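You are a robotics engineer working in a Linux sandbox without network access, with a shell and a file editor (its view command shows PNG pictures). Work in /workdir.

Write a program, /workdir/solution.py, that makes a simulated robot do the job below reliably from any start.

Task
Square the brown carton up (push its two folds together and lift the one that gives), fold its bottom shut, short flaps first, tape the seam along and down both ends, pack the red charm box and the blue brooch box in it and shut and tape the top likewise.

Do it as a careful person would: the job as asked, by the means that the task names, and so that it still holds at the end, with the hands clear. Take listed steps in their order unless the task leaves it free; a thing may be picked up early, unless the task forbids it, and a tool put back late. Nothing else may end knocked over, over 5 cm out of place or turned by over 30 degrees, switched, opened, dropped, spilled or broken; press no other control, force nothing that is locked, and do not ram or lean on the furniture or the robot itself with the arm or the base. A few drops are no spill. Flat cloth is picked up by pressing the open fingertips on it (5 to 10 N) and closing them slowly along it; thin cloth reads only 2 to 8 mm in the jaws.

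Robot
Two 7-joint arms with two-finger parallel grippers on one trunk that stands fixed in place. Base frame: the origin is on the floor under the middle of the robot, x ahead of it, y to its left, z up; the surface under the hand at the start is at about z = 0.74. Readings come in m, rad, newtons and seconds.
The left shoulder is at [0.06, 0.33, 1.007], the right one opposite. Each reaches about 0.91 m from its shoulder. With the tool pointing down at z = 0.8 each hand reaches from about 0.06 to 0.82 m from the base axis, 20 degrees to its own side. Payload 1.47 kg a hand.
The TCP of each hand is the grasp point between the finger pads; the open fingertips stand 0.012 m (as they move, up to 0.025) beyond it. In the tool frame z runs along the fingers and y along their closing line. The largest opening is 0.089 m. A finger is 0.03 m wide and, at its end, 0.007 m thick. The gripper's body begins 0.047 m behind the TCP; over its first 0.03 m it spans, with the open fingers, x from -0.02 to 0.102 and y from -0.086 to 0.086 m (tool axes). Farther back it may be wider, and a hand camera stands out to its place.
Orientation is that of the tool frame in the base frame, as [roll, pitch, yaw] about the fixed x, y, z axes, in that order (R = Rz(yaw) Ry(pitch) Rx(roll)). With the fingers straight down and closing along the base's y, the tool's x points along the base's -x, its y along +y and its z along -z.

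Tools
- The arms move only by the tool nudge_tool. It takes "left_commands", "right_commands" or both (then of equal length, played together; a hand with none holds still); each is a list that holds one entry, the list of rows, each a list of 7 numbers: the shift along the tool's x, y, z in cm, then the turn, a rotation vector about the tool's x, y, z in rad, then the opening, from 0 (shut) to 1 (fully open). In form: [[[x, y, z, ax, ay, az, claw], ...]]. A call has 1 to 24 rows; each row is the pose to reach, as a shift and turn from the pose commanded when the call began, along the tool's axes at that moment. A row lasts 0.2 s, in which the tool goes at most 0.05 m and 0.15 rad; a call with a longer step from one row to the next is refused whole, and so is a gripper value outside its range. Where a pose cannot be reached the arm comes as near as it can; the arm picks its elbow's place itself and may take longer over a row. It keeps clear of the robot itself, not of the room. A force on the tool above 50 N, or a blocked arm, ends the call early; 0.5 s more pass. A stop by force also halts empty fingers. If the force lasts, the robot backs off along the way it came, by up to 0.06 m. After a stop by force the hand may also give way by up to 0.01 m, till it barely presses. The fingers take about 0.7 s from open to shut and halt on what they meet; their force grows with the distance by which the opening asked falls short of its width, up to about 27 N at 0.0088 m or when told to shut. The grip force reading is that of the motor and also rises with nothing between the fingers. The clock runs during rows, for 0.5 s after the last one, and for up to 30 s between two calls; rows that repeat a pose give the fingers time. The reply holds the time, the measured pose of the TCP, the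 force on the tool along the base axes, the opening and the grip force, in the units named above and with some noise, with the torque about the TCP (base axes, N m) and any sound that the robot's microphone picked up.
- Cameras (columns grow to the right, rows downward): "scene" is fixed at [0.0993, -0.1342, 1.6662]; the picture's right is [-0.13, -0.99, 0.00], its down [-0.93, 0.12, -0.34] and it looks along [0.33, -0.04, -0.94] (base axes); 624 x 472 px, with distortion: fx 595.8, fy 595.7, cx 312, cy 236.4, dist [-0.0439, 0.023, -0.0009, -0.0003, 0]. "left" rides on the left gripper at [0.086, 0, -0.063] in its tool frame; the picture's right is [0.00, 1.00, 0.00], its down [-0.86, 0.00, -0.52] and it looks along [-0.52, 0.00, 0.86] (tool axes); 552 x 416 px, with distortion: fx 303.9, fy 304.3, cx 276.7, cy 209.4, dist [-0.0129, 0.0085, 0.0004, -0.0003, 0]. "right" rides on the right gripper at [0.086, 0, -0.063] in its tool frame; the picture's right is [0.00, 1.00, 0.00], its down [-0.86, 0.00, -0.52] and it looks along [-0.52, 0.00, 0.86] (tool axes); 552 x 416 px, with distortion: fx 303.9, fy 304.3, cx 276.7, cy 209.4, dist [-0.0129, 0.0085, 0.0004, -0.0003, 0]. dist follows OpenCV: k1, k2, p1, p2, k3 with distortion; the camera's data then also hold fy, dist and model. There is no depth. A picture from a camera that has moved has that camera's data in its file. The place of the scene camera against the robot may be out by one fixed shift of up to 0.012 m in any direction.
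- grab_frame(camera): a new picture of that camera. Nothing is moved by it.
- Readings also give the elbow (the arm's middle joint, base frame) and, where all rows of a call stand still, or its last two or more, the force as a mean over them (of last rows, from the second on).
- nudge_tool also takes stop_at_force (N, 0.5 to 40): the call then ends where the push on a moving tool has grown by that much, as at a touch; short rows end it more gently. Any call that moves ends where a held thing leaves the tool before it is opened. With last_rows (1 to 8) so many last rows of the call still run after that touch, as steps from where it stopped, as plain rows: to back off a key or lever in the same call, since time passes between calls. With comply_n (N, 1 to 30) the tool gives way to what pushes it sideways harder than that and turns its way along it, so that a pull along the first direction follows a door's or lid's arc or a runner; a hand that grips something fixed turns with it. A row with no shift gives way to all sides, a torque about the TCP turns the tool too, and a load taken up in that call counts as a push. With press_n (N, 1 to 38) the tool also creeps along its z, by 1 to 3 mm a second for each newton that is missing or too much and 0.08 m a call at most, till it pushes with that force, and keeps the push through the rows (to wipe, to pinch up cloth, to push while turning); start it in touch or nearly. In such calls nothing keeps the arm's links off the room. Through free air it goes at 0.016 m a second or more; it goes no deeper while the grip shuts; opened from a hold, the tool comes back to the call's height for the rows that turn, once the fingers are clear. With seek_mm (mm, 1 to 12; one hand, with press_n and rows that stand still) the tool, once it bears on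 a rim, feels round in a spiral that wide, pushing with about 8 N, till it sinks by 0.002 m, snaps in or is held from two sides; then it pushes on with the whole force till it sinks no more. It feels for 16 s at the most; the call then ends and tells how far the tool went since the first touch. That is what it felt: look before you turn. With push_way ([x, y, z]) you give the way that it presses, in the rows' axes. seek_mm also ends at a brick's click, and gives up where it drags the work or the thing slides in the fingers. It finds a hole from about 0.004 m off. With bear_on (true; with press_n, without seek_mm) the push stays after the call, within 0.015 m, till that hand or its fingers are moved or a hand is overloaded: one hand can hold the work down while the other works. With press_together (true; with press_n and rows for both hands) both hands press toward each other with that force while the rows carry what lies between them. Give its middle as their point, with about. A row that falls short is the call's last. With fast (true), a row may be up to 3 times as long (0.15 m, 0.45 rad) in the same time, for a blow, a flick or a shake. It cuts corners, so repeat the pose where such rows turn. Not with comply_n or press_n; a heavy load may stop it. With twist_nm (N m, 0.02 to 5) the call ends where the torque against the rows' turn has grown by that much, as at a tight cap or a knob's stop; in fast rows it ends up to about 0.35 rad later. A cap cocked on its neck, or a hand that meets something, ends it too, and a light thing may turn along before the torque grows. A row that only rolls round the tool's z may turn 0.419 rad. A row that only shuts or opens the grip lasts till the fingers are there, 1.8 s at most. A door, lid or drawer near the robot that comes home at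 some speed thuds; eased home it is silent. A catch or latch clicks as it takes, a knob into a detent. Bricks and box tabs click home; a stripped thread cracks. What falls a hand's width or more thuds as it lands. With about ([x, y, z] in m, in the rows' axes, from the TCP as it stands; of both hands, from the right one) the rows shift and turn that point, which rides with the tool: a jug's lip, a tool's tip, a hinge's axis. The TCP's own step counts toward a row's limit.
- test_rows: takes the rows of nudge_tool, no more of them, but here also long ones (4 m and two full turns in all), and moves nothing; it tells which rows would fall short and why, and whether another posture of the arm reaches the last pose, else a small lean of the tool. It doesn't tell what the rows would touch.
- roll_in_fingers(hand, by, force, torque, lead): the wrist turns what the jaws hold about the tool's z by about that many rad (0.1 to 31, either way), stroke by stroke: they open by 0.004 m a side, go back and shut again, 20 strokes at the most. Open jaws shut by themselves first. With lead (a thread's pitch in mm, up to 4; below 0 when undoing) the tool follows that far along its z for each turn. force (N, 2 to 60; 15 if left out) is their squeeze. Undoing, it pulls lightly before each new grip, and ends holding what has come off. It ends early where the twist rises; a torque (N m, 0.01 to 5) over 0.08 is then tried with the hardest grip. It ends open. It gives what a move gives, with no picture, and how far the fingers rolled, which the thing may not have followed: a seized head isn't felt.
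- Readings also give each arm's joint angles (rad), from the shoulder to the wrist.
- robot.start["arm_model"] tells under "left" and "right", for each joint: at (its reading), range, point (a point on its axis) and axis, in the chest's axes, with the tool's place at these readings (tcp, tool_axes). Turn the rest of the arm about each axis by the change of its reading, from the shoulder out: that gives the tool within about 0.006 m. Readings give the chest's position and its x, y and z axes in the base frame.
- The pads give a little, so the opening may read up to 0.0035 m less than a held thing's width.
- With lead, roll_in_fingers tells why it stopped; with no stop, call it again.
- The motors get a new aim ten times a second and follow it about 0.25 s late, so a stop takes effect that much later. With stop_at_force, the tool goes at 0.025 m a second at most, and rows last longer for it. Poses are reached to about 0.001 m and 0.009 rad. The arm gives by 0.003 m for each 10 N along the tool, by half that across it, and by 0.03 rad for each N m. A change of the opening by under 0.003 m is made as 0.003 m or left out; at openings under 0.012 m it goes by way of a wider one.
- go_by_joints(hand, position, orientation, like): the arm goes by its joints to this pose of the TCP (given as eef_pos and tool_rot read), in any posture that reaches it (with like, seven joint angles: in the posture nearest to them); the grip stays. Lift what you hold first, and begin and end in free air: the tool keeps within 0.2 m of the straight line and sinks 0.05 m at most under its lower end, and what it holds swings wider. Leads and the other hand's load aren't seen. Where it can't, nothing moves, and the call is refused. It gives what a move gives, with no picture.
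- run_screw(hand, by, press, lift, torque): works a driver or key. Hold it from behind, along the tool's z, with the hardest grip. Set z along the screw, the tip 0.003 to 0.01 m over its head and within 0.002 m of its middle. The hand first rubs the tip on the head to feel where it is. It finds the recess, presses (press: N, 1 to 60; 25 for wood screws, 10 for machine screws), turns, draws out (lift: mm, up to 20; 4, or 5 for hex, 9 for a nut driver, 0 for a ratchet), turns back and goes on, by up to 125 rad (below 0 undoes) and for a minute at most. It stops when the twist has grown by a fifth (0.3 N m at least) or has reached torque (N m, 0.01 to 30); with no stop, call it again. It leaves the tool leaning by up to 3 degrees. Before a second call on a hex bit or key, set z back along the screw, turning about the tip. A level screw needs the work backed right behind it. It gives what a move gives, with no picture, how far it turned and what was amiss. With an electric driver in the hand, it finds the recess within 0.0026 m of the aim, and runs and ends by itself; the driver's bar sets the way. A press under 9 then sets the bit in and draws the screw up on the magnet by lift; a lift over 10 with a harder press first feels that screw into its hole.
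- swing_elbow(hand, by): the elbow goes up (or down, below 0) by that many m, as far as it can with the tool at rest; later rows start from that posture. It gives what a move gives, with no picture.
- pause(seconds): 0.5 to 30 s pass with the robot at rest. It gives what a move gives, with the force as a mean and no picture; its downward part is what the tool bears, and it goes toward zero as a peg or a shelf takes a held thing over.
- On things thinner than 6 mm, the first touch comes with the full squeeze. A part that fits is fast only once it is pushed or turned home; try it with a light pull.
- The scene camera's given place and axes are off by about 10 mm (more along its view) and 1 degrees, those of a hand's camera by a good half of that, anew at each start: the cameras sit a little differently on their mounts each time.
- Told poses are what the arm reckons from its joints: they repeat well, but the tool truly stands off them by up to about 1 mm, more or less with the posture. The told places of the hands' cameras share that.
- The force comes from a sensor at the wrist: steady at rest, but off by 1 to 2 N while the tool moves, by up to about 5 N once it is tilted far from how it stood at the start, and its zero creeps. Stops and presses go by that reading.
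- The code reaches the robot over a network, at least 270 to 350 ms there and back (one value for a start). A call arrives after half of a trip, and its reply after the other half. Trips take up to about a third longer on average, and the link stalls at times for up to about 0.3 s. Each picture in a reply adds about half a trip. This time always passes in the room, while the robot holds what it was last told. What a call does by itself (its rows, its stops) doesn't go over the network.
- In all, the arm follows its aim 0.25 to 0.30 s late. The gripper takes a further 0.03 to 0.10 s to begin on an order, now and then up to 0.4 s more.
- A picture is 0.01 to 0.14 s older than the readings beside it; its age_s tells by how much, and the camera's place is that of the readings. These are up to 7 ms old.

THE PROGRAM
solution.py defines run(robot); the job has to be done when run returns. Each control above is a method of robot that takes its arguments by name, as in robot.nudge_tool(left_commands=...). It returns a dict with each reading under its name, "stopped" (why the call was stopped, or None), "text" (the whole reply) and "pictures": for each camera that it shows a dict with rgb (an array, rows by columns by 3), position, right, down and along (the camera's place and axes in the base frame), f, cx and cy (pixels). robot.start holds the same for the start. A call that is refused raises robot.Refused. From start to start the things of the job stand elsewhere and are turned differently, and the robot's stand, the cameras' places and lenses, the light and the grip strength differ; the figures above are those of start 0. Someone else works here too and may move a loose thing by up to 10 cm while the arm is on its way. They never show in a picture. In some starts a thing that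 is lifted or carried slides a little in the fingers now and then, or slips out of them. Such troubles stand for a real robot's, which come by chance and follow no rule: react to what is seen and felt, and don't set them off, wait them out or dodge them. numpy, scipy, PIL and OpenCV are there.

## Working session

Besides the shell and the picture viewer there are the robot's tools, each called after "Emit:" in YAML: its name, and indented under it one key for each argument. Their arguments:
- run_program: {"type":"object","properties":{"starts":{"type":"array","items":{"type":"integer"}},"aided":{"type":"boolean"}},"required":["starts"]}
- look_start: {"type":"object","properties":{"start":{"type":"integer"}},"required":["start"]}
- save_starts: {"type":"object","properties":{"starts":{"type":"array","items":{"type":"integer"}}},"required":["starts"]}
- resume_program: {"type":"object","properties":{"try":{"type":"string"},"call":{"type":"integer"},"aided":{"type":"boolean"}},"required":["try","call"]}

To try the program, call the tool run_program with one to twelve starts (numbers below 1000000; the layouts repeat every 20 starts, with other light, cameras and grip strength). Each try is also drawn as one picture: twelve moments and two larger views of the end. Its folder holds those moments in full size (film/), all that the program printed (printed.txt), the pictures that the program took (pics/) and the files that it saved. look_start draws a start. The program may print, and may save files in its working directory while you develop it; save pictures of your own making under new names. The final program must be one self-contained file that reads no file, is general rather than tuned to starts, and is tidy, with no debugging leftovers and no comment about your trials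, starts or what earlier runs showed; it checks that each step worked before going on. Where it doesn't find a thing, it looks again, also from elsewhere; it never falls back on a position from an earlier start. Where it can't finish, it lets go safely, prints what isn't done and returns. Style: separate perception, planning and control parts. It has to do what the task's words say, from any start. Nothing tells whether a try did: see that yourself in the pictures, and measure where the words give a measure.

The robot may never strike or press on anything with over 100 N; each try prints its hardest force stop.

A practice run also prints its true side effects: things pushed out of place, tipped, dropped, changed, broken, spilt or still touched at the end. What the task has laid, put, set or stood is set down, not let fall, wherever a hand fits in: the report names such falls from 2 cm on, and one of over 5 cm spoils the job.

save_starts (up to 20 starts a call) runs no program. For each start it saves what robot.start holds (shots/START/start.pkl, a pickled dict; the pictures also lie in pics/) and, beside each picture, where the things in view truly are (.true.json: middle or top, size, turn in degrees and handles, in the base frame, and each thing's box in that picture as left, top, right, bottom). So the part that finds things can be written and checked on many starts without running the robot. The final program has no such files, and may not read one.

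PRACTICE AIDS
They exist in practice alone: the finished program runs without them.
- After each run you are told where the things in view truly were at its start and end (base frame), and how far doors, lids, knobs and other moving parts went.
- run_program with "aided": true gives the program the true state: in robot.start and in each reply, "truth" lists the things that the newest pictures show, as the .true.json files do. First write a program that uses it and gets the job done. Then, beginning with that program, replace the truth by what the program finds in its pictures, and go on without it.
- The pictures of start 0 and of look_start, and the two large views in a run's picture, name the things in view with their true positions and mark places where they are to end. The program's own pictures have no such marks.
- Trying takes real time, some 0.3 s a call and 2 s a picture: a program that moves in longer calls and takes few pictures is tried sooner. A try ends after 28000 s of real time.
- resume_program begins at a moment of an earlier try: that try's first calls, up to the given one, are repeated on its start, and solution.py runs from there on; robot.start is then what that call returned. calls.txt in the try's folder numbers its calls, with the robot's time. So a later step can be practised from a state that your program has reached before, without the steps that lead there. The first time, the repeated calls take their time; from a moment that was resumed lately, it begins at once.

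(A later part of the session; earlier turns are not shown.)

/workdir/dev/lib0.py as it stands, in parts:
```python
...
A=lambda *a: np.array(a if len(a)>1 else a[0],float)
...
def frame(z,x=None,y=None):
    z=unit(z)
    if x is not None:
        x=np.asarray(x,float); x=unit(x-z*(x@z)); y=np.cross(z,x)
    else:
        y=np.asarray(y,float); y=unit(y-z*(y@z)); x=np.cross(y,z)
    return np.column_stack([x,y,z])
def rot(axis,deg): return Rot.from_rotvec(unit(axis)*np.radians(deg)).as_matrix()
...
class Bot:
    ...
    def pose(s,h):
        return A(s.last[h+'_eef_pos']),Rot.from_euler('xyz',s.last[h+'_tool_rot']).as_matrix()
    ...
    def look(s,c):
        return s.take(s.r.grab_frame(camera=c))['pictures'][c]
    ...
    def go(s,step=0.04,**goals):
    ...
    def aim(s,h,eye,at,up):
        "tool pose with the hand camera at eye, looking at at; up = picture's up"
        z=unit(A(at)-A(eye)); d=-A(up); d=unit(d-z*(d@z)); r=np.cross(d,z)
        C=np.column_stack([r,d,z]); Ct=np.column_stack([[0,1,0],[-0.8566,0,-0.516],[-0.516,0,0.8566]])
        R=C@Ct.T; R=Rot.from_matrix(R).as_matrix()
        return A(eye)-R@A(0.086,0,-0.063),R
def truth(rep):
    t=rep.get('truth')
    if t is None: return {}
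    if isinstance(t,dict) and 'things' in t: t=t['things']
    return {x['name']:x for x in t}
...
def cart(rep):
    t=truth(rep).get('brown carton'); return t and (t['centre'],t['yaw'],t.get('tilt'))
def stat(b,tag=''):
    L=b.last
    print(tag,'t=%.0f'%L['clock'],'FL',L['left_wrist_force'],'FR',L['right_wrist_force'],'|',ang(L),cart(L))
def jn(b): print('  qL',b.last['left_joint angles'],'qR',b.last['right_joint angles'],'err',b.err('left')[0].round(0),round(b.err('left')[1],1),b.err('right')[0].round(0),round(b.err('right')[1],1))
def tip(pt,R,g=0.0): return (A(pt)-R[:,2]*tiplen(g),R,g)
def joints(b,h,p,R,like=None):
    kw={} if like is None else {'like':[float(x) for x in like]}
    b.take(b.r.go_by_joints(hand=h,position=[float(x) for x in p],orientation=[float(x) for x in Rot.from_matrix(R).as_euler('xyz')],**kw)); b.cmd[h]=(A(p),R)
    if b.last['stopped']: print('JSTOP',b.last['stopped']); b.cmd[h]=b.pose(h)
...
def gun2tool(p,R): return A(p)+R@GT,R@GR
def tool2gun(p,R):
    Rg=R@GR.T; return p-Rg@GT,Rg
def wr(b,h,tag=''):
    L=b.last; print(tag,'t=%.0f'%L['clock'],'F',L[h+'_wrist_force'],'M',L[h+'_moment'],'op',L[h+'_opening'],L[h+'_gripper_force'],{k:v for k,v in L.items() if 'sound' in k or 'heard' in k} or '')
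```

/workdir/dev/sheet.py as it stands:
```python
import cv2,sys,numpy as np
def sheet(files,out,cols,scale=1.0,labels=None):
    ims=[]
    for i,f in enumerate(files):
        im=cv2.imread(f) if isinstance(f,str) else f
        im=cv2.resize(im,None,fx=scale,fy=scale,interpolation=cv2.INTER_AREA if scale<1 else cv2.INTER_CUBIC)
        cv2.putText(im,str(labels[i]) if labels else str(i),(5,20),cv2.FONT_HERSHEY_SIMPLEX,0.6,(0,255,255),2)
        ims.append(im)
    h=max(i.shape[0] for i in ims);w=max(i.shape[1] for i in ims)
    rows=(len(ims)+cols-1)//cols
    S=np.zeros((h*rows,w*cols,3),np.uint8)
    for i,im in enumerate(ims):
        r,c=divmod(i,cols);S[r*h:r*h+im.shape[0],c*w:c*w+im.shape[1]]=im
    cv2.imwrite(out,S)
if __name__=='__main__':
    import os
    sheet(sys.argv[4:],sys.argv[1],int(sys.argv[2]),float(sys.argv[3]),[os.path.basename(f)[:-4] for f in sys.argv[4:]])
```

View /workdir/view/a.png

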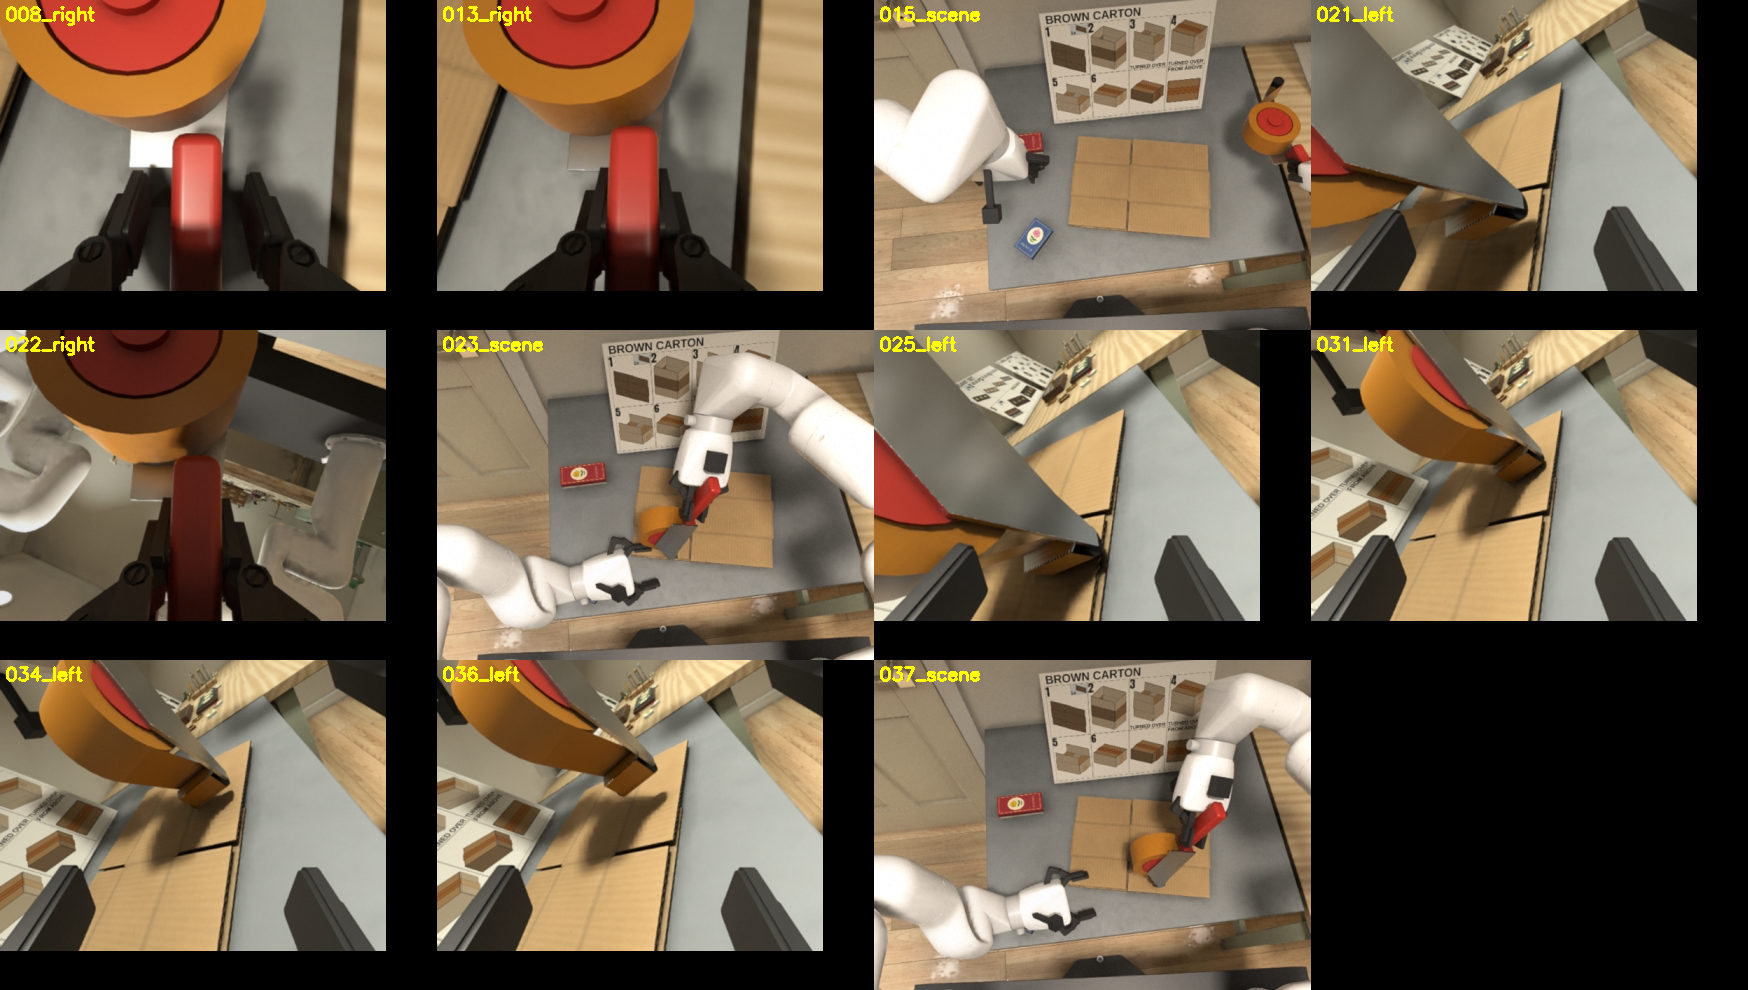

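```bash
cd /workdir; cat > dev/e5.py <<'E'
TILT=np.radians(45)
GT=A(-0.205,0.033,0.0); GR=frame([np.sin(TILT),0,-np.cos(TILT)],x=[1,0,0])
def run(robot):
    b=Bot(robot); b.grip['right']=0
    def GP(y,h,lean): return gun2tool([0.42,y,0.753+0.012+h],rot([1,0,0],lean)@rot([0,1,0],90))
    b.go(right=GP(-0.1,0.05,20))
    pl,Rl=b.aim('left',[0.50,0.17,1.08],[0.46,-0.15,1.0],[0,0,-1]); print(pl,Rl[:,2])
    b.go(left=(pl,Rl)); jn(b); b.look('left'); print(truth(b.last)['red tape gun'], b.pose('right'))
    pl,Rl=b.aim('left',[0.46,0.14,0.88],[0.42,-0.05,0.77],[0,0,-1]); print(pl,Rl[:,2])
    b.go(left=(pl,Rl)); jn(b)
    b.go(right=GP(0.0,0.02,20)); b.look('left')
    b.go(right=GP(0.0,-0.03,20),stop_at_force=6); wr(b,'right','touch')
    h=tool2gun(*b.cmd['right'])[0][2]-0.765; print('h',h)
    for dh in (0.001,0.002,0.003,0.004):
        b.go(right=GP(0.0,h-dh,20)); wr(b,'right',dh)
        if b.last['right_wrist_force'][2]>6: break
    h-=dh; b.look('left')
    for y in(-0.01,-0.03,-0.06,-0.12):
        b.go(step=0.006,right=GP(y,h,20)); wr(b,'right',y); print(cart(b.last))
    b.look('left')
    for dh in(0.01,0.03):
        b.go(step=0.005,right=GP(-0.12,h+dh,20)); wr(b,'right',dh); b.look('left')
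    b.look('scene'); print(truth(b.last).keys())
E
cat dev/lib0.py dev/e5.py > solution.py
```

```text
(no output)
```

Emit:
resume_program:
  try: "005_start6"
  call: 14
  aided: true

```text
start 6: the program ran to its end; ended at 51 s after 21 calls; force stops 0; side effects: tape gun is still touched; picture: runs/006_start6/film.png
truly, at the start (base frame, m): brown carton middle [0.494, -0.018, 0.742], turned -98.0 degrees; red charm box middle [0.604, 0.224, 0.755], turned 6.0 degrees; brown carton inside top [0.45, -0.012, 0.818], turned -98.0 degrees; blue brooch box middle [0.35, 0.183, 0.757], turned -128.0 degrees; brown carton back wall middle [0.474, -0.167, 0.751], turned to 178.0 degrees (shut 90.0, open 0.0); brown carton back bottom flap middle [0.386, -0.155, 0.751], turned to 0.0 degrees (shut 90.0, open 0.0); brown carton back top flap middle [0.562, -0.178, 0.751], turned to 0.0 degrees (shut 90.0, open 0.0); brown carton front bottom flap middle [0.406, -0.006, 0.742], turned to 0.0 degrees (shut 90.0, open 0.0); brown carton left wall middle [0.498, 0.012, 0.748], turned to 2.0 degrees (shut 90.0, open 0.0); brown carton left bottom flap middle [0.414, 0.023, 0.748], turned to 0.0 degrees (shut 90.0, open 0.0); brown carton front top flap middle [0.582, -0.03, 0.742], turned to 0.0 degrees (shut 90.0, open 0.0); red tape gun middle [0.499, -0.37, 0.769], turned 9.0 degrees; brown carton left top flap middle [0.582, 0.0, 0.748], turned to 0.0 degrees (shut 90.0, open 0.0); carton leaflet middle [0.784, -0.069, 0.873], turned -86.0 degrees
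truly, at the end (base frame, m): brown carton inside top [0.45, -0.012, 0.818], turned -98.0 degrees; blue brooch box middle [0.35, 0.183, 0.757], turned -128.0 degrees; red tape gun middle [0.422, -0.12, 0.94], turned 90.0 degrees; brown carton back bottom flap middle [0.386, -0.155, 0.751], turned to 0.5 degrees (shut 90.0, open 0.0); brown carton back wall middle [0.474, -0.167, 0.751], turned to 178.0 degrees (shut 90.0, open 0.0); brown carton back top flap middle [0.562, -0.178, 0.751], turned to 0.0 degrees (shut 90.0, open 0.0); brown carton front bottom flap middle [0.406, -0.006, 0.742], turned to 0.0 degrees (shut 90.0, open 0.0); brown carton left bottom flap middle [0.414, 0.023, 0.748], turned to 0.4 degrees (shut 90.0, open 0.0); brown carton left wall middle [0.498, 0.012, 0.748], turned to 2.0 degrees (shut 90.0, open 0.0); brown carton left top flap middle [0.582, 0.0, 0.748], turned to 0.0 degrees (shut 90.0, open 0.0); brown carton front top flap middle [0.582, -0.03, 0.742], turned to 0.0 degrees (shut 90.0, open 0.0); carton leaflet middle [0.784, -0.069, 0.873], turned -86.0 degrees
truly, parts that move: brown carton back wall turns from 90 (shut) to 0 (open) degrees: 178 at the start, 178 to 178 on the way, 178 at the end; brown carton back bottom flap turns from 90 (shut) to 0 (open) degrees: 0 at the start, 0 to 0.5 on the way, 0.5 at the end; brown carton back top flap turns from 90 (shut) to 0 (open) degrees: 0 at the start, 0 to 0 on the way, 0 at the end; brown carton front bottom flap turns from 90 (shut) to 0 (open) degrees: 0 at the start, 0 to 0 on the way, 0 at the end; brown carton left wall turns from 90 (shut) to 0 (open) degrees: 2 at the start, 2 to 2 on the way, 2 at the end; brown carton left bottom flap turns from 90 (shut)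 to 0 (open) degrees: 0 at the start, 0 to 0.4 on the way, 0.4 at the end; brown carton front top flap turns from 90 (shut) to 0 (open) degrees: 0 at the start, 0 to 0 on the way, 0 at the end; brown carton left top flap turns from 90 (shut) to 0 (open) degrees: 0 at the start, 0 to 0 on the way, 0 at the end
[0.4869 0.0655 1.0963] [-0.0877 -0.7017 -0.7071]
  qL [2.723, -2.002, -0.489, 2.007, -1.503, 2.054, -3.063] qR [0.075, 0.335, 0.169, 1.576, 0.408, 1.962, 0.124] err [-14.  26. -13.] 22.0 [-1. -1. -1.] 0.7
{'name': 'red tape gun', 'centre': [0.422, -0.1, 0.962], 'size': [0.307, 0.125, 0.058], 'yaw': 92.0, 'tilt': 91, 'foot_top_z': [0.796, 1.128], 'handles': [[0.423, -0.148, 1.044]]} (array([ 0.4193, -0.1399,  1.0181]), array([[ 0.6987, -0.0044, -0.7154],
       [ 0.2432, -0.939 ,  0.2433],
       [-0.6728, -0.344 , -0.655 ]]))
[0.4382 0.0364 0.8673] [-0.1011 -0.4804 -0.8712]
  qL [2.573, -2.018, -0.668, 2.108, -1.45, 1.965, -3.058] qR [0.075, 0.337, 0.171, 1.574, 0.408, 1.962, 0.126] err [ 18.  52. 170.] 25.7 [-1.  0. -1.] 0.8
STOP stopped in row 2 (right hand): the force on the tool changed by as much as was asked; the commanded pose now lies on the row's line, as far along as the tool got
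touch t=34 F [-1.1, 1.0, -0.2] M [-0.21, -0.34, 0.07] op 0.022 20.4 
h -0.00040437073321741845
0.001 t=35 F [-1.3, 0.9, 1.5] M [-0.14, -0.27, 0.07] op 0.022 19.9 
0.002 t=36 F [-1.6, 0.5, 4.8] M [-0.14, -0.31, 0.08] op 0.022 20.3 
0.003 t=37 F [-1.5, 0.2, 6.4] M [-0.05, -0.33, 0.06] op 0.022 19.7 
-0.01 t=38 F [-1.2, 2.2, 5.9] M [0.2, -0.35, 0.08] op 0.022 20.1 
None
-0.03 t=40 F [-1.2, 2.1, 6.1] M [0.28, -0.31, 0.07] op 0.022 19.7 
None
-0.06 t=42 F [-1.6, 2.0, 8.2] M [0.33, -0.38, 0.12] op 0.022 19.7 
None
-0.12 t=45 F [-1.1, 2.0, 7.2] M [0.29, -0.38, 0.07] op 0.022 20.3 
None
0.01 t=47 F [-1.1, 0.9, -2.0] M [-0.33, -0.32, 0.06] op 0.022 20.0 
0.03 t=49 F [-1.1, 0.7, -2.0] M [-0.31, -0.32, 0.05] op 0.022 19.7 
dict_keys(['red charm box', 'brown carton inside', 'blue brooch box', 'red tape gun', 'brown carton back bottom flap', 'brown carton back wall', 'brown carton back top flap', 'brown carton front bottom flap', 'brown carton left bottom flap', 'brown carton left wall', 'brown carton left top flap', 'brown carton front top flap', 'carton leaflet'])
```

```bash
cd /workdir; python3 dev/sheet.py view/a.png 3 1.0 $(ls runs/006_start6/pics/*.png | tail -7 | sed -n '1p;3,7p')
```

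```text
(no output)
```

View /workdir/view/a.png

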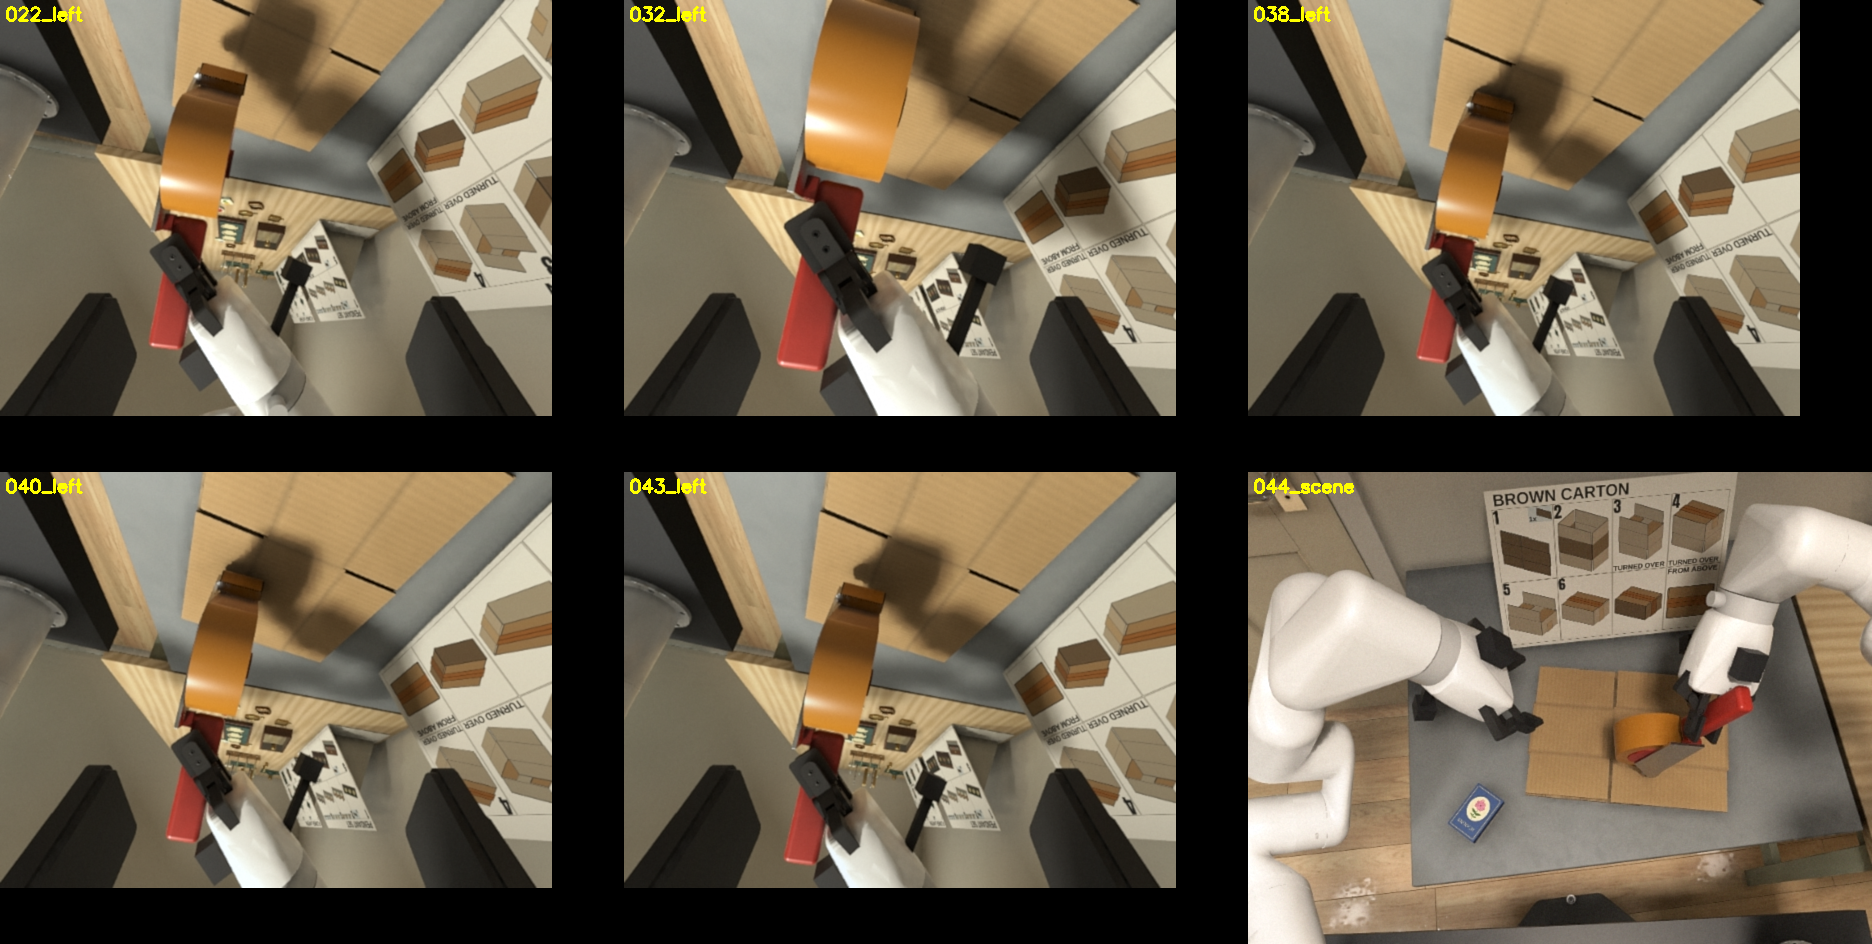

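```bash
cd /workdir; cat > dev/e6.py <<'E'
TILT=np.radians(45.5)
GT=A(-0.205,0.033,0.0); GR=frame([np.sin(TILT),0,-np.cos(TILT)],x=[1,0,0])
def run(robot):
    b=Bot(robot); b.grip['right']=0
    def GP(y,h,lean): return gun2tool([0.47,y,0.753+0.012+h],rot([1,0,0],lean)@rot([0,1,0],90))
    b.go(right=GP(-0.1,0.05,20))
    pl,Rl=b.aim('left',[0.34,0.06,0.93],[0.47,-0.10,0.77],[0,0,1]); print(pl,Rl[:,2])
    joints(b,'left',pl+Z*0.1,Rl,[0,0,0,2.0,0,0,0]); jn(b); b.go(left=(pl,Rl)); jn(b)
    for lean in (45,0,-20,-35):
        b.go(right=GP(-0.09,0.02,lean)); f0=A(b.last['right_wrist_force']); wr(b,'right','lean %d'%lean)
        b.go(right=GP(-0.09,-0.03,lean),stop_at_force=6)
        h=tool2gun(*b.cmd['right'])[0][2]-0.765
        for dh in np.arange(0.002,0.02,0.002):
            b.go(right=GP(-0.09,h-dh,lean))
            if b.last['right_wrist_force'][2]-f0[2]>13: break
        wr(b,'right','h %.4f dh %.3f'%(h,dh)); h-=dh
        for y in(-0.10,-0.15):
            b.go(step=0.006,right=GP(y,h,lean)); wr(b,'right',y)
        b.go(step=0.005,right=GP(-0.15,h+0.025,lean)); wr(b,'right','up'); b.look('left')
        if np.linalg.norm(A(b.last['right_wrist_force'])-f0)>2.5: break
    b.look('scene'); print(truth(b.last)['red tape gun'])
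E
cat dev/lib0.py dev/e6.py > solution.py
```

```text
(no output)
```

Emit:
resume_program:
  try: "005_start6"
  call: 14
  aided: true

```text
start 6: the program ran to its end; ended at 94 s after 49 calls; force stops 0; side effects: tape gun is still touched; picture: runs/007_start6/film.png
truly, at the start (base frame, m): brown carton middle [0.494, -0.018, 0.742], turned -98.0 degrees; red charm box middle [0.604, 0.224, 0.755], turned 6.0 degrees; brown carton inside top [0.45, -0.012, 0.818], turned -98.0 degrees; blue brooch box middle [0.35, 0.183, 0.757], turned -128.0 degrees; brown carton back wall middle [0.474, -0.167, 0.751], turned to 178.0 degrees (shut 90.0, open 0.0); brown carton back bottom flap middle [0.386, -0.155, 0.751], turned to 0.0 degrees (shut 90.0, open 0.0); brown carton back top flap middle [0.562, -0.178, 0.751], turned to 0.0 degrees (shut 90.0, open 0.0); brown carton front bottom flap middle [0.406, -0.006, 0.742], turned to 0.0 degrees (shut 90.0, open 0.0); brown carton left wall middle [0.498, 0.012, 0.748], turned to 2.0 degrees (shut 90.0, open 0.0); brown carton left bottom flap middle [0.414, 0.023, 0.748], turned to 0.0 degrees (shut 90.0, open 0.0); brown carton front top flap middle [0.582, -0.03, 0.742], turned to 0.0 degrees (shut 90.0, open 0.0); red tape gun middle [0.499, -0.37, 0.769], turned 9.0 degrees; brown carton left top flap middle [0.582, 0.0, 0.748], turned to 0.0 degrees (shut 90.0, open 0.0); carton leaflet middle [0.784, -0.069, 0.873], turned -86.0 degrees
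truly, at the end (base frame, m): brown carton middle [0.494, -0.018, 0.742], turned -98.0 degrees; red charm box middle [0.604, 0.224, 0.755], turned 6.0 degrees; brown carton inside top [0.45, -0.012, 0.818], turned -98.0 degrees; blue brooch box middle [0.35, 0.183, 0.757], turned -128.0 degrees; red tape gun middle [0.446, -0.105, 0.881], turned -119.0 degrees; brown carton left bottom flap middle [0.414, 0.023, 0.748], turned to 0.0 degrees (shut 90.0, open 0.0); brown carton front bottom flap middle [0.406, -0.006, 0.742], turned to 0.1 degrees (shut 90.0, open 0.0); brown carton left wall middle [0.498, 0.012, 0.748], turned to 2.0 degrees (shut 90.0, open 0.0); brown carton back bottom flap middle [0.386, -0.155, 0.751], turned to 0.0 degrees (shut 90.0, open 0.0); brown carton back wall middle [0.474, -0.167, 0.751], turned to 178.0 degrees (shut 90.0, open 0.0); brown carton left top flap middle [0.582, 0.0, 0.748], turned to 0.0 degrees (shut 90.0, open 0.0); brown carton back top flap middle [0.562, -0.179, 0.751], turned to 0.0 degrees (shut 90.0, open 0.0); brown carton front top flap middle [0.582, -0.03, 0.742], turned to -0.0 degrees (shut 90.0, open 0.0); carton leaflet middle [0.784, -0.069, 0.873], turned -86.0 degrees
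truly, parts that move: brown carton back wall turns from 90 (shut) to 0 (open) degrees: 178 at the start, 178 to 178 on the way, 178 at the end; brown carton back bottom flap turns from 90 (shut) to 0 (open) degrees: 0 at the start, 0 to 0 on the way, 0 at the end; brown carton back top flap turns from 90 (shut) to 0 (open) degrees: 0 at the start, 0 to 0 on the way, 0 at the end; brown carton front bottom flap turns from 90 (shut) to 0 (open) degrees: 0 at the start, 0 to 0.1 on the way, 0.1 at the end; brown carton left wall turns from 90 (shut) to 0 (open) degrees: 2 at the start, 2 to 2 on the way, 2 at the end; brown carton left bottom flap turns from 90 (shut) to 0 (open) degrees: 0 at the start, 0 to 0 on the way, 0 at the end; brown carton front top flap turns from 90 (shut) to 0 (open) degrees: 0 at the start, 0 to 0 on the way, -0 at the end; brown carton left top flap turns from 90 (shut) to 0 (open) degrees: 0 at the start, 0 to 0 on the way, 0 at the end
077, 0.513, 0.166, 1.314, 0.389, 2.03, 0.152] err [ 0. -0.  0.] 0.1 [-1. -0. -1.] 0.5
  qL [-0.18, 1.243, 0.705, 2.71, -0.513, -1.63, -0.923] qR [0.077, 0.513, 0.166, 1.314, 0.389, 2.03, 0.152] err [-0. -0. -1.] 0.3 [-1. -1. -1.] 0.5
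lean 45 t=31 F [-0.8, 1.1, -1.3] M [-0.49, -0.42, 0.01] op 0.022 19.5 
STOP stopped in row 2 (right hand): the force on the tool changed by as much as was asked; the commanded pose now lies on the row's line, as far along as the tool got
h -0.0001 dh 0.018 t=43 F [-0.1, -1.2, 11.1] M [1.12, -0.08, -0.1] op 0.0249 19.8 
-0.1 t=44 F [-1.1, 1.5, 8.6] M [1.17, 0.0, -0.04] op 0.0253 20.1 
-0.15 t=47 F [-0.9, 1.1, 7.8] M [0.99, -0.03, -0.03] op 0.0253 19.9 
up t=49 F [-1.1, 0.2, -1.8] M [-0.46, -0.4, -0.03] op 0.022 19.9 
lean 0 t=51 F [-1.0, 0.9, -2.1] M [-0.16, -0.45, 0.12] op 0.022 19.3 
STOP stopped in row 2 (right hand): the force on the tool changed by as much as was asked; the commanded pose now lies on the row's line, as far along as the tool got
h 0.0009 dh 0.008 t=58 F [-0.2, 2.8, 13.3] M [-0.4, -0.15, 0.13] op 0.022 19.8 
-0.1 t=59 F [-0.8, 3.2, 14.0] M [-0.39, 0.1, 0.11] op 0.022 20.1 
-0.15 t=62 F [-1.3, 2.6, 12.7] M [-0.44, 0.1, 0.12] op 0.022 19.8 
up t=64 F [-1.0, 1.4, -2.1] M [-0.19, -0.43, 0.16] op 0.022 20.2 
lean -20 t=66 F [-1.4, 2.1, -2.3] M [-0.13, -0.43, 0.26] op 0.022 19.5 
STOP stopped in row 2 (right hand): the force on the tool changed by as much as was asked; the commanded pose now lies on the row's line, as far along as the tool got
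h 0.0005 dh 0.008 t=72 F [0.4, 5.4, 12.1] M [-0.48, -0.41, 0.24] op 0.022 20.0 
-0.1 t=73 F [-0.3, 6.5, 13.7] M [-0.39, -0.23, 0.17] op 0.022 19.4 
-0.15 t=76 F [-1.1, 7.7, 18.3] M [-0.63, 0.11, 0.1] op 0.0224 19.1 
up t=78 F [-1.2, 2.0, -2.0] M [-0.1, -0.45, 0.23] op 0.022 19.4 
lean -35 t=80 F [-1.3, 1.8, -2.1] M [-0.03, -0.45, 0.24] op 0.022 19.6 
STOP stopped in row 2 (right hand): the force on the tool changed by as much as was asked; the commanded pose now lies on the row's line, as far along as the tool got
h 0.0008 dh 0.008 t=87 F [0.5, 7.0, 13.0] M [-0.66, -0.46, 0.34] op 0.022 20.0 
-0.1 t=88 F [-0.5, 7.0, 14.8] M [-0.94, -0.18, 0.24] op 0.0224 19.7 
-0.15 t=91 F [-1.3, 7.5, 18.1] M [-1.44, 0.13, 0.12] op 0.0249 19.6 
up t=93 F [-1.0, 2.2, -2.4] M [-0.05, -0.41, 0.26] op 0.022 20.0 
{'name': 'red tape gun', 'centre': [0.446, -0.105, 0.881], 'size': [0.307, 0.125, 0.058], 'yaw': -119.0, 'tilt': 101, 'foot_top_z': [0.713, 1.049], 'handles': [[0.465, -0.087, 0.973]]}
```

```bash
cd /workdir; python3 dev/sheet.py view/a.png 3 1.0 $(ls runs/007_start6/pics/*.png | tail -5)
```

```text
(no output)
```

View /workdir/view/a.png

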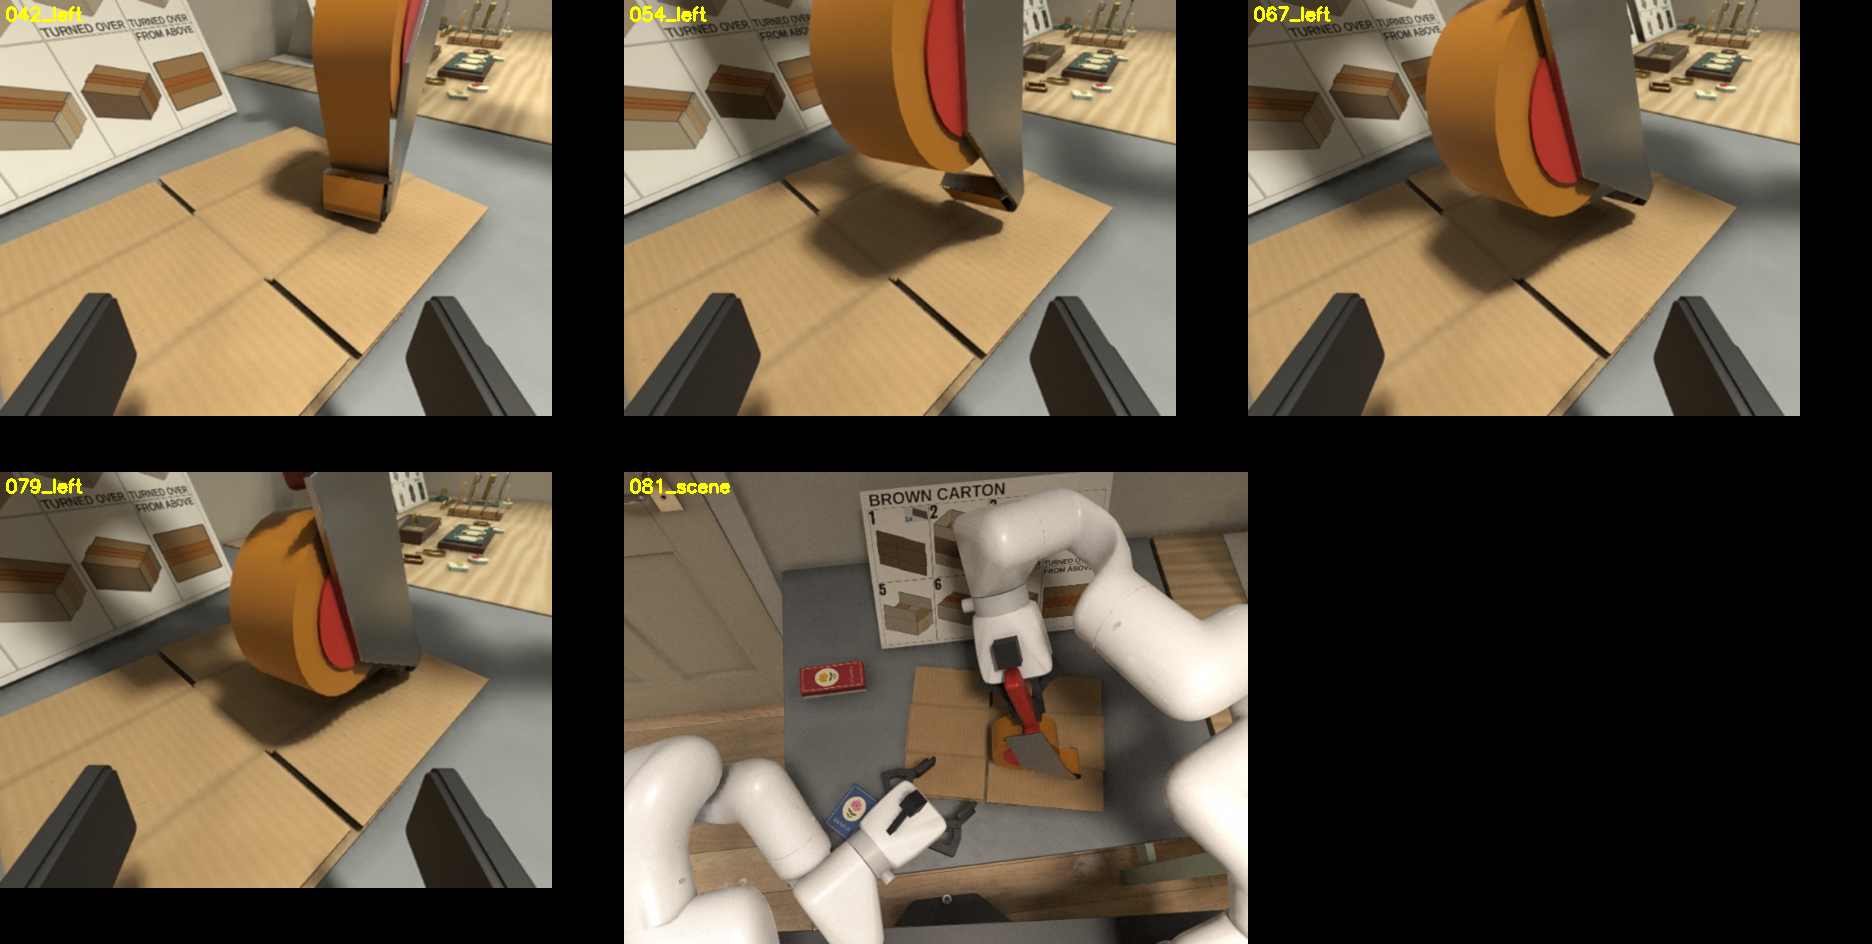

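```bash
cd /workdir
cat > dev/e7.py <<'E'
def cf(b):
    c=truth(b.last)['brown carton']; a=np.radians(c['yaw']); u=A(np.cos(a),np.sin(a),0); C=A(c['centre']); C[2]=TZ
    return C,u,np.cross(Z,u)
def theta(b):
    T=truth(b.last)
    for n in('left','right'):
        if 'brown carton %s wall'%n in T: return T['brown carton %s wall'%n]['now']
    return 180-T['brown carton back wall']['now']
def run(robot):
    b=Bot(robot); C,u,v=cf(b)
    def RL(t): return frame(-Z*np.cos(np.radians(t))+u*np.sin(np.radians(t)),x=v)
    def RR(t): return frame(-Z*np.cos(np.radians(t))-u*np.sin(np.radians(t)),x=v)
    G=0.42; gap=G*0.0888
    def straddle(p1,t=35):
        R=RR(t); n=np.cross(v,R[:,2]); n*=np.sign(n[2])
        return tip(p1+n*gap/2,R,G)
    joints(b,'left',*tip(C-u*0.125+Z*0.15,RL(35))[:2],[0,0,0,2,0,1,0]); joints(b,'right',*straddle(C+u*0.275+Z*0.15)[:2],[0,0,0,2,0,1,0]); jn(b)
    b.go(left=tip(C-u*0.125+Z*0.005,RL(35)),right=straddle(C+u*0.265+Z*0.006)); stat(b); jn(b)
    b.go(left=tip(C-u*0.108+Z*0.005,RL(35)))
    b.go(right=straddle(C+u*0.23+Z*0.006),stop_at_force=4); stat(b); b.look('scene'); b.look('right')
    p,R=b.cmd['right']; r=(p-straddle(C)[0])@u; print('r',r)
    for dr,dz in((0.004,0.0),(0.008,0.005),(0.012,0.01),(0.015,0.02),(0.02,0.035),(0.025,0.05)):
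        b.go(step=0.005,right=straddle(C+u*(r-dr)+Z*(0.006+dz))); stat(b,(dr,dz))
        if theta(b)>15: break
    def P1(th):
        q=np.radians(th); s=0.147-min(0.03,0.025*th/60)
        return C+u*(0.103+s*np.cos(q)+0.002*np.sin(q))+Z*(0.002+s*np.sin(q))
    for th in (25,35,45,60): b.go(step=0.01,right=straddle(P1(th))); stat(b,th)
    for top in (125,140,150,160):
        b.look('scene'); C,u,v=cf(b); th0=min(theta(b),85); q=np.radians(th0)
        b.go(left=tip(C-u*(0.125-0.035/np.tan(q))+Z*0.035,RL(62)),right=straddle(P1(th0)+u*0.01))
        b.go(left=tip(C-u*(0.108-0.035/np.tan(q))+Z*0.035,RL(62)))
        for th in (90,112):
            b.go(step=0.01,right=straddle(P1(th)),left=tip(C-u*(0.108-0.035/np.tan(np.radians(th)))+Z*0.035,RL(62))); stat(b,th)
        if top==125: b.look('scene'); jn(b)
        b.go(left=tip(C-u*0.25+Z*0.08,RL(62))); stat(b,'leftoff')
        p=P1(112); p[2]=P1(top)[2]
        b.go(step=0.01,right=straddle(p)); stat(b,'top %d'%top)
        if top==150: b.look('scene')
        b.go(step=0.01,right=straddle(P1(112)+Z*0.02+u*0.02)); b.go(right=straddle(P1(112)+Z*0.04+u*0.12)); stat(b,'rel')
        if theta(b)>88: break
    b.look('scene')
E
cat dev/lib0.py dev/e7.py > solution.py
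```

```text
(no output)
```

Emit:
run_program:
  starts: [6]
  aided: true

```text
start 6: the program ran to its end; ended at 163 s after 67 calls; force stops 4, the hardest at 86 N; side effects: tape gun was pushed out of place; pd rim square was pushed out of place; picture: runs/008_start6/film.png
truly, at the start (base frame, m): brown carton middle [0.494, -0.018, 0.742], turned -98.0 degrees; red charm box middle [0.604, 0.224, 0.755], turned 6.0 degrees; brown carton inside top [0.45, -0.012, 0.818], turned -98.0 degrees; blue brooch box middle [0.35, 0.183, 0.757], turned -128.0 degrees; brown carton back wall middle [0.474, -0.167, 0.751], turned to 178.0 degrees (shut 90.0, open 0.0); brown carton back bottom flap middle [0.386, -0.155, 0.751], turned to 0.0 degrees (shut 90.0, open 0.0); brown carton back top flap middle [0.562, -0.178, 0.751], turned to 0.0 degrees (shut 90.0, open 0.0); brown carton front bottom flap middle [0.406, -0.006, 0.742], turned to 0.0 degrees (shut 90.0, open 0.0); brown carton left wall middle [0.498, 0.012, 0.748], turned to 2.0 degrees (shut 90.0, open 0.0); brown carton left bottom flap middle [0.414, 0.023, 0.748], turned to 0.0 degrees (shut 90.0, open 0.0); brown carton front top flap middle [0.582, -0.03, 0.742], turned to 0.0 degrees (shut 90.0, open 0.0); red tape gun middle [0.499, -0.37, 0.769], turned 9.0 degrees; brown carton left top flap middle [0.582, 0.0, 0.748], turned to 0.0 degrees (shut 90.0, open 0.0); carton leaflet middle [0.784, -0.069, 0.873], turned -86.0 degrees
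truly, at the end (base frame, m): brown carton middle [0.504, -0.297, 0.742], turned -92.0 degrees; red charm box middle [0.604, 0.224, 0.755], turned 6.0 degrees; brown carton inside top [0.46, -0.296, 0.818], turned -92.0 degrees; blue brooch box middle [0.35, 0.183, 0.757], turned -128.0 degrees; brown carton left wall middle [0.505, -0.267, 0.748], turned to 2.0 degrees (shut 90.0, open 0.0); brown carton back wall middle [0.499, -0.447, 0.751], turned to 178.0 degrees (shut 90.0, open 0.0); brown carton left bottom flap middle [0.42, -0.264, 0.748], turned to 0.1 degrees (shut 90.0, open 0.0); brown carton front bottom flap middle [0.415, -0.294, 0.742], turned to 0.1 degrees (shut 90.0, open 0.0); brown carton left top flap middle [0.59, -0.27, 0.748], turned to 0.1 degrees (shut 90.0, open 0.0); brown carton front top flap middle [0.593, -0.3, 0.742], turned to 0.0 degrees (shut 90.0, open 0.0); brown carton back bottom flap middle [0.41, -0.444, 0.751], turned to 0.5 degrees (shut 90.0, open 0.0); brown carton back top flap middle [0.588, -0.45, 0.751], turned to 0.4 degrees (shut 90.0, open 0.0); door lever middle [0.886, 0.526, 1.021], turned to -0.0 degrees (shut 0.0, open 40.0); red tape gun middle [0.49, -0.616, 0.769], turned -27.0 degrees; door middle [0.864, 0.814, 0.999], turned to 0.0 degrees (shut 0.0, open 100.0); carton leaflet middle [0.784, -0.069, 0.873], turned -86.0 degrees
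truly, parts that move: brown carton back wall turns from 90 (shut) to 0 (open) degrees: 178 at the start, 178 to 178 on the way, 178 at the end; brown carton back bottom flap turns from 90 (shut) to 0 (open) degrees: 0 at the start, 0 to 0.5 on the way, 0.5 at the end; brown carton back top flap turns from 90 (shut) to 0 (open) degrees: 0 at the start, 0 to 0.4 on the way, 0.4 at the end; brown carton front bottom flap turns from 90 (shut) to 0 (open) degrees: 0 at the start, 0 to 0.1 on the way, 0.1 at the end; brown carton left wall turns from 90 (shut) to 0 (open) degrees: 2 at the start, 2 to 2.1 on the way, 2 at the end; brown carton left bottom flap turns from 90 (shut) to 0 (open) degrees: 0 at the start, 0 to 0.2 on the way, 0.1 at the end; brown carton front top flap turns from 90 (shut) to 0 (open) degrees: 0 at the start, 0 to 0 on the way, 0 at the end; brown carton left top flap turns from 90 (shut) to 0 (open) degrees: 0 at the start, 0 to 0.2 on the way, 0.1 at the end
.7, 0.4, -0.4] FR [0.5, -1.6, 0.4] | bbf=0 btf=0 bw=178 fbf=-0 ftf=-0 lbf=0 ltf=0 lw=2 rbf=0 rtf=0 rw=2 ([0.508, 0.041, 0.742], -98.0, 0)
leftoff t=84 FL [0.2, 0.5, -0.5] FR [0.6, -1.6, 0.3] | bbf=0 btf=0 bw=178 fbf=-0 ftf=-0 lbf=0 ltf=0 lw=2 rbf=0 rtf=0 rw=2 ([0.508, 0.041, 0.742], -98.0, 0)
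top 140 t=86 FL [0.1, 0.1, -0.6] FR [0.5, -1.5, 0.3] | bbf=0 btf=0 bw=178 fbf=-0 ftf=-0 lbf=0 ltf=0 lw=2 rbf=0 rtf=0 rw=2 ([0.508, 0.041, 0.742], -98.0, 0)
rel t=90 FL [0.4, 0.3, -0.4] FR [0.5, -1.4, 0.2] | bbf=0 btf=0 bw=178 fbf=-0 ftf=-0 lbf=0 ltf=0 lw=2 rbf=0 rtf=0 rw=2 ([0.508, 0.041, 0.742], -98.0, 0)
STOP stopped in row 24 (left hand): the force on the tool passed its limit at 86 N (the readings are from after the stop) (hand on the other arm); the commanded pose is now the measured one
STOP stopped in row 4 (left hand): the force on the tool passed its limit at 66 N (the readings are from after the stop) (hand on the other arm); the commanded pose is now the measured one
90 t=110 FL [0.7, -0.1, -0.4] FR [0.4, -1.6, 0.0] | bbf=0 btf=0 bw=178 fbf=0 ftf=0 lbf=0 ltf=0 lw=2 rbf=-0 rtf=0 rw=2 ([0.504, -0.297, 0.742], -92.0, 0)
112 t=112 FL [0.6, -0.1, -0.1] FR [0.3, -1.5, 0.1] | bbf=0 btf=0 bw=178 fbf=0 ftf=0 lbf=0 ltf=0 lw=2 ([0.504, -0.297, 0.742], -92.0, 0)
leftoff t=114 FL [0.2, -0.1, -0.4] FR [0.4, -1.5, 0.0] | bbf=0 btf=0 bw=178 fbf=0 ftf=0 lbf=0 ltf=0 lw=2 =-0 ([0.504, -0.297, 0.742], -92.0, 0)
top 150 t=116 FL [0.1, 0.3, -0.3] FR [0.9, -1.4, 0.4] | bbf=0 btf=0 bw=178 fbf=0 ftf=0 lbf=0 ltf=0 lw=2 rtf=0 rw=2 =-0 ([0.504, -0.297, 0.742], -92.0, 0)
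rel t=120 FL [0.3, 0.4, 0.3] FR [0.6, -1.5, 0.1] | bbf=0 btf=0 bw=178 fbf=0 ftf=0 lbf=0 ltf=0 lw=2 rbf=-0 rtf=0 rw=2 =-0 ([0.504, -0.297, 0.742], -92.0, 0)
90 t=153 FL [0.6, -0.2, 0.1] FR [0.4, -1.6, 0.2] | bbf=0 btf=0 bw=178 fbf=0 ftf=0 lbf=0 ltf=0 lw=2 rbf=-0 rtf=0 rw=2 ([0.504, -0.297, 0.742], -92.0, 0)
112 t=154 FL [0.8, 0.0, -0.5] FR [0.3, -1.4, 0.3] | bbf=0 btf=0 bw=178 fbf=0 ftf=0 lbf=0 ltf=0 lw=2 rbf=-0 rtf=0 rw=2 ([0.504, -0.297, 0.742], -92.0, 0)
leftoff t=155 FL [0.0, 0.1, 0.0] FR [0.5, -1.5, 0.2] | bbf=0 btf=0 bw=178 fbf=0 ftf=0 lbf=0 ltf=0 lw=2 rbf=-0 rtf=0 rw=2 ([0.504, -0.297, 0.742], -92.0, 0)
top 160 t=157 FL [0.6, -0.2, 0.3] FR [0.6, -1.6, 0.3] | bbf=0 btf=0 bw=178 fbf=0 ftf=0 lbf=0 ltf=0 lw=2 rbf=-0 rtf=0 rw=2 ([0.504, -0.297, 0.742], -92.0, 0)
rel t=162 FL [0.9, -0.1, -0.1] FR [0.5, -1.4, 0.3] | bbf=0 btf=0 bw=178 fbf=0 ftf=0 lbf=0 ltf=0 lw=2 rbf=-0 rtf=0 rw=2 =-0 ([0.504, -0.297, 0.742], -92.0, 0)
```

```bash
cd /workdir; head -16 runs/008_start6/printed.txt | sed -E 's/[a-z]{3}=-?0 //g' | cut -c1-200; python3 dev/sheet.py view/a.png 2 1.0 $(ls runs/008_start6/pics/*.png | sed -n '4,5p')
```

```text
  qL [-0.297, 0.175, 0.529, 2.121, 0.668, 0.932, -0.342] qR [0.239, -0.168, -0.417, 2.431, 0.66, 0.998, -0.435] err [1. 0. 0.] 0.1 [-0. -1. -0.] 0.2
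 t=9 FL [-0.1, 0.3, 0.1] FR [0.2, -1.5, 0.1] | bw=178 lw=2 ([0.494, -0.018, 0.742], -98.0, 0)
  qL [-0.262, 0.52, 0.532, 2.162, 0.675, 0.59, -0.518] qR [0.255, 0.229, -0.368, 2.456, 1.087, 0.803, -0.883] err [-0. -0. -0.] 0.3 [-0. -0.  0.] 0.2
STOP stopped in row 1 (right hand): the force on the tool changed by as much as was asked; the commanded pose now lies on the row's line, as far along as the tool got
 t=12 FL [0.9, 1.1, 1.6] FR [0.3, -1.6, 0.1] | bw=178 lw=2 ([0.495, -0.016, 0.742], -98.0, 0)
r 0.2530615452114643
(0.004, 0.0) t=14 FL [1.0, 1.0, 2.0] FR [-0.2, -4.9, 2.7] | bw=178 lw=2 rw=2 ([0.495, -0.016, 0.742], -98.0, 0)
(0.008, 0.005) t=15 FL [0.8, 3.8, 2.7] FR [-0.5, -6.6, -0.4] | bw=178 lw=2 rw=2 ([0.495, -0.014, 0.743], -98.0, 0)
(0.012, 0.01) t=16 FL [0.7, 5.6, 3.0] FR [-0.9, -8.6, -0.3] | bw=178 lw=2 rw=2 ([0.496, -0.012, 0.744], -98.0, 1)
(0.015, 0.02) t=18 FL [0.7, 7.8, 3.3] FR [-1.2, -10.5, 0.1] | bw=178 lw=2 rw=2 ([0.496, -0.011, 0.747], -98.0, 3)
(0.02, 0.035) t=19 FL [1.4, 9.2, 3.1] FR [-1.6, -12.9, 0.7] | bw=178 lw=2 rw=2 ([0.497, -0.009, 0.751], -98.0, 5)
(0.025, 0.05) t=22 FL [1.5, 12.1, 2.8] FR [-1.8, -15.3, 1.6] | bw=178 lw=2 rw=2 ([0.498, -0.007, 0.756], -98.0, 8)
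25 t=23 FL [1.5, 12.2, 2.8] FR [-1.6, -15.2, 1.8] | bw=178 lw=2 rw=2 ([0.498, -0.006, 0.757], -98.0, 8)
35 t=24 FL [2.2, 16.1, 7.3] FR [-2.8, -21.8, 3.9] | bw=178 lw=2 rw=2 ([0.5, 0.001, 0.763], -98.0, 12)
45 t=26 FL [2.2, 15.5, 14.6] FR [-3.5, -24.1, 4.9] | bw=178 lw=2 rw=2 ([0.504, 0.014, 0.767], -98.0, 14)
60 t=28 FL [3.4, 24.6, 21.1] FR [-4.8, -34.4, 7.9] | bw=178 lw=2 rw=2 ([0.509, 0.031, 0.772], -98.0, 17)
```

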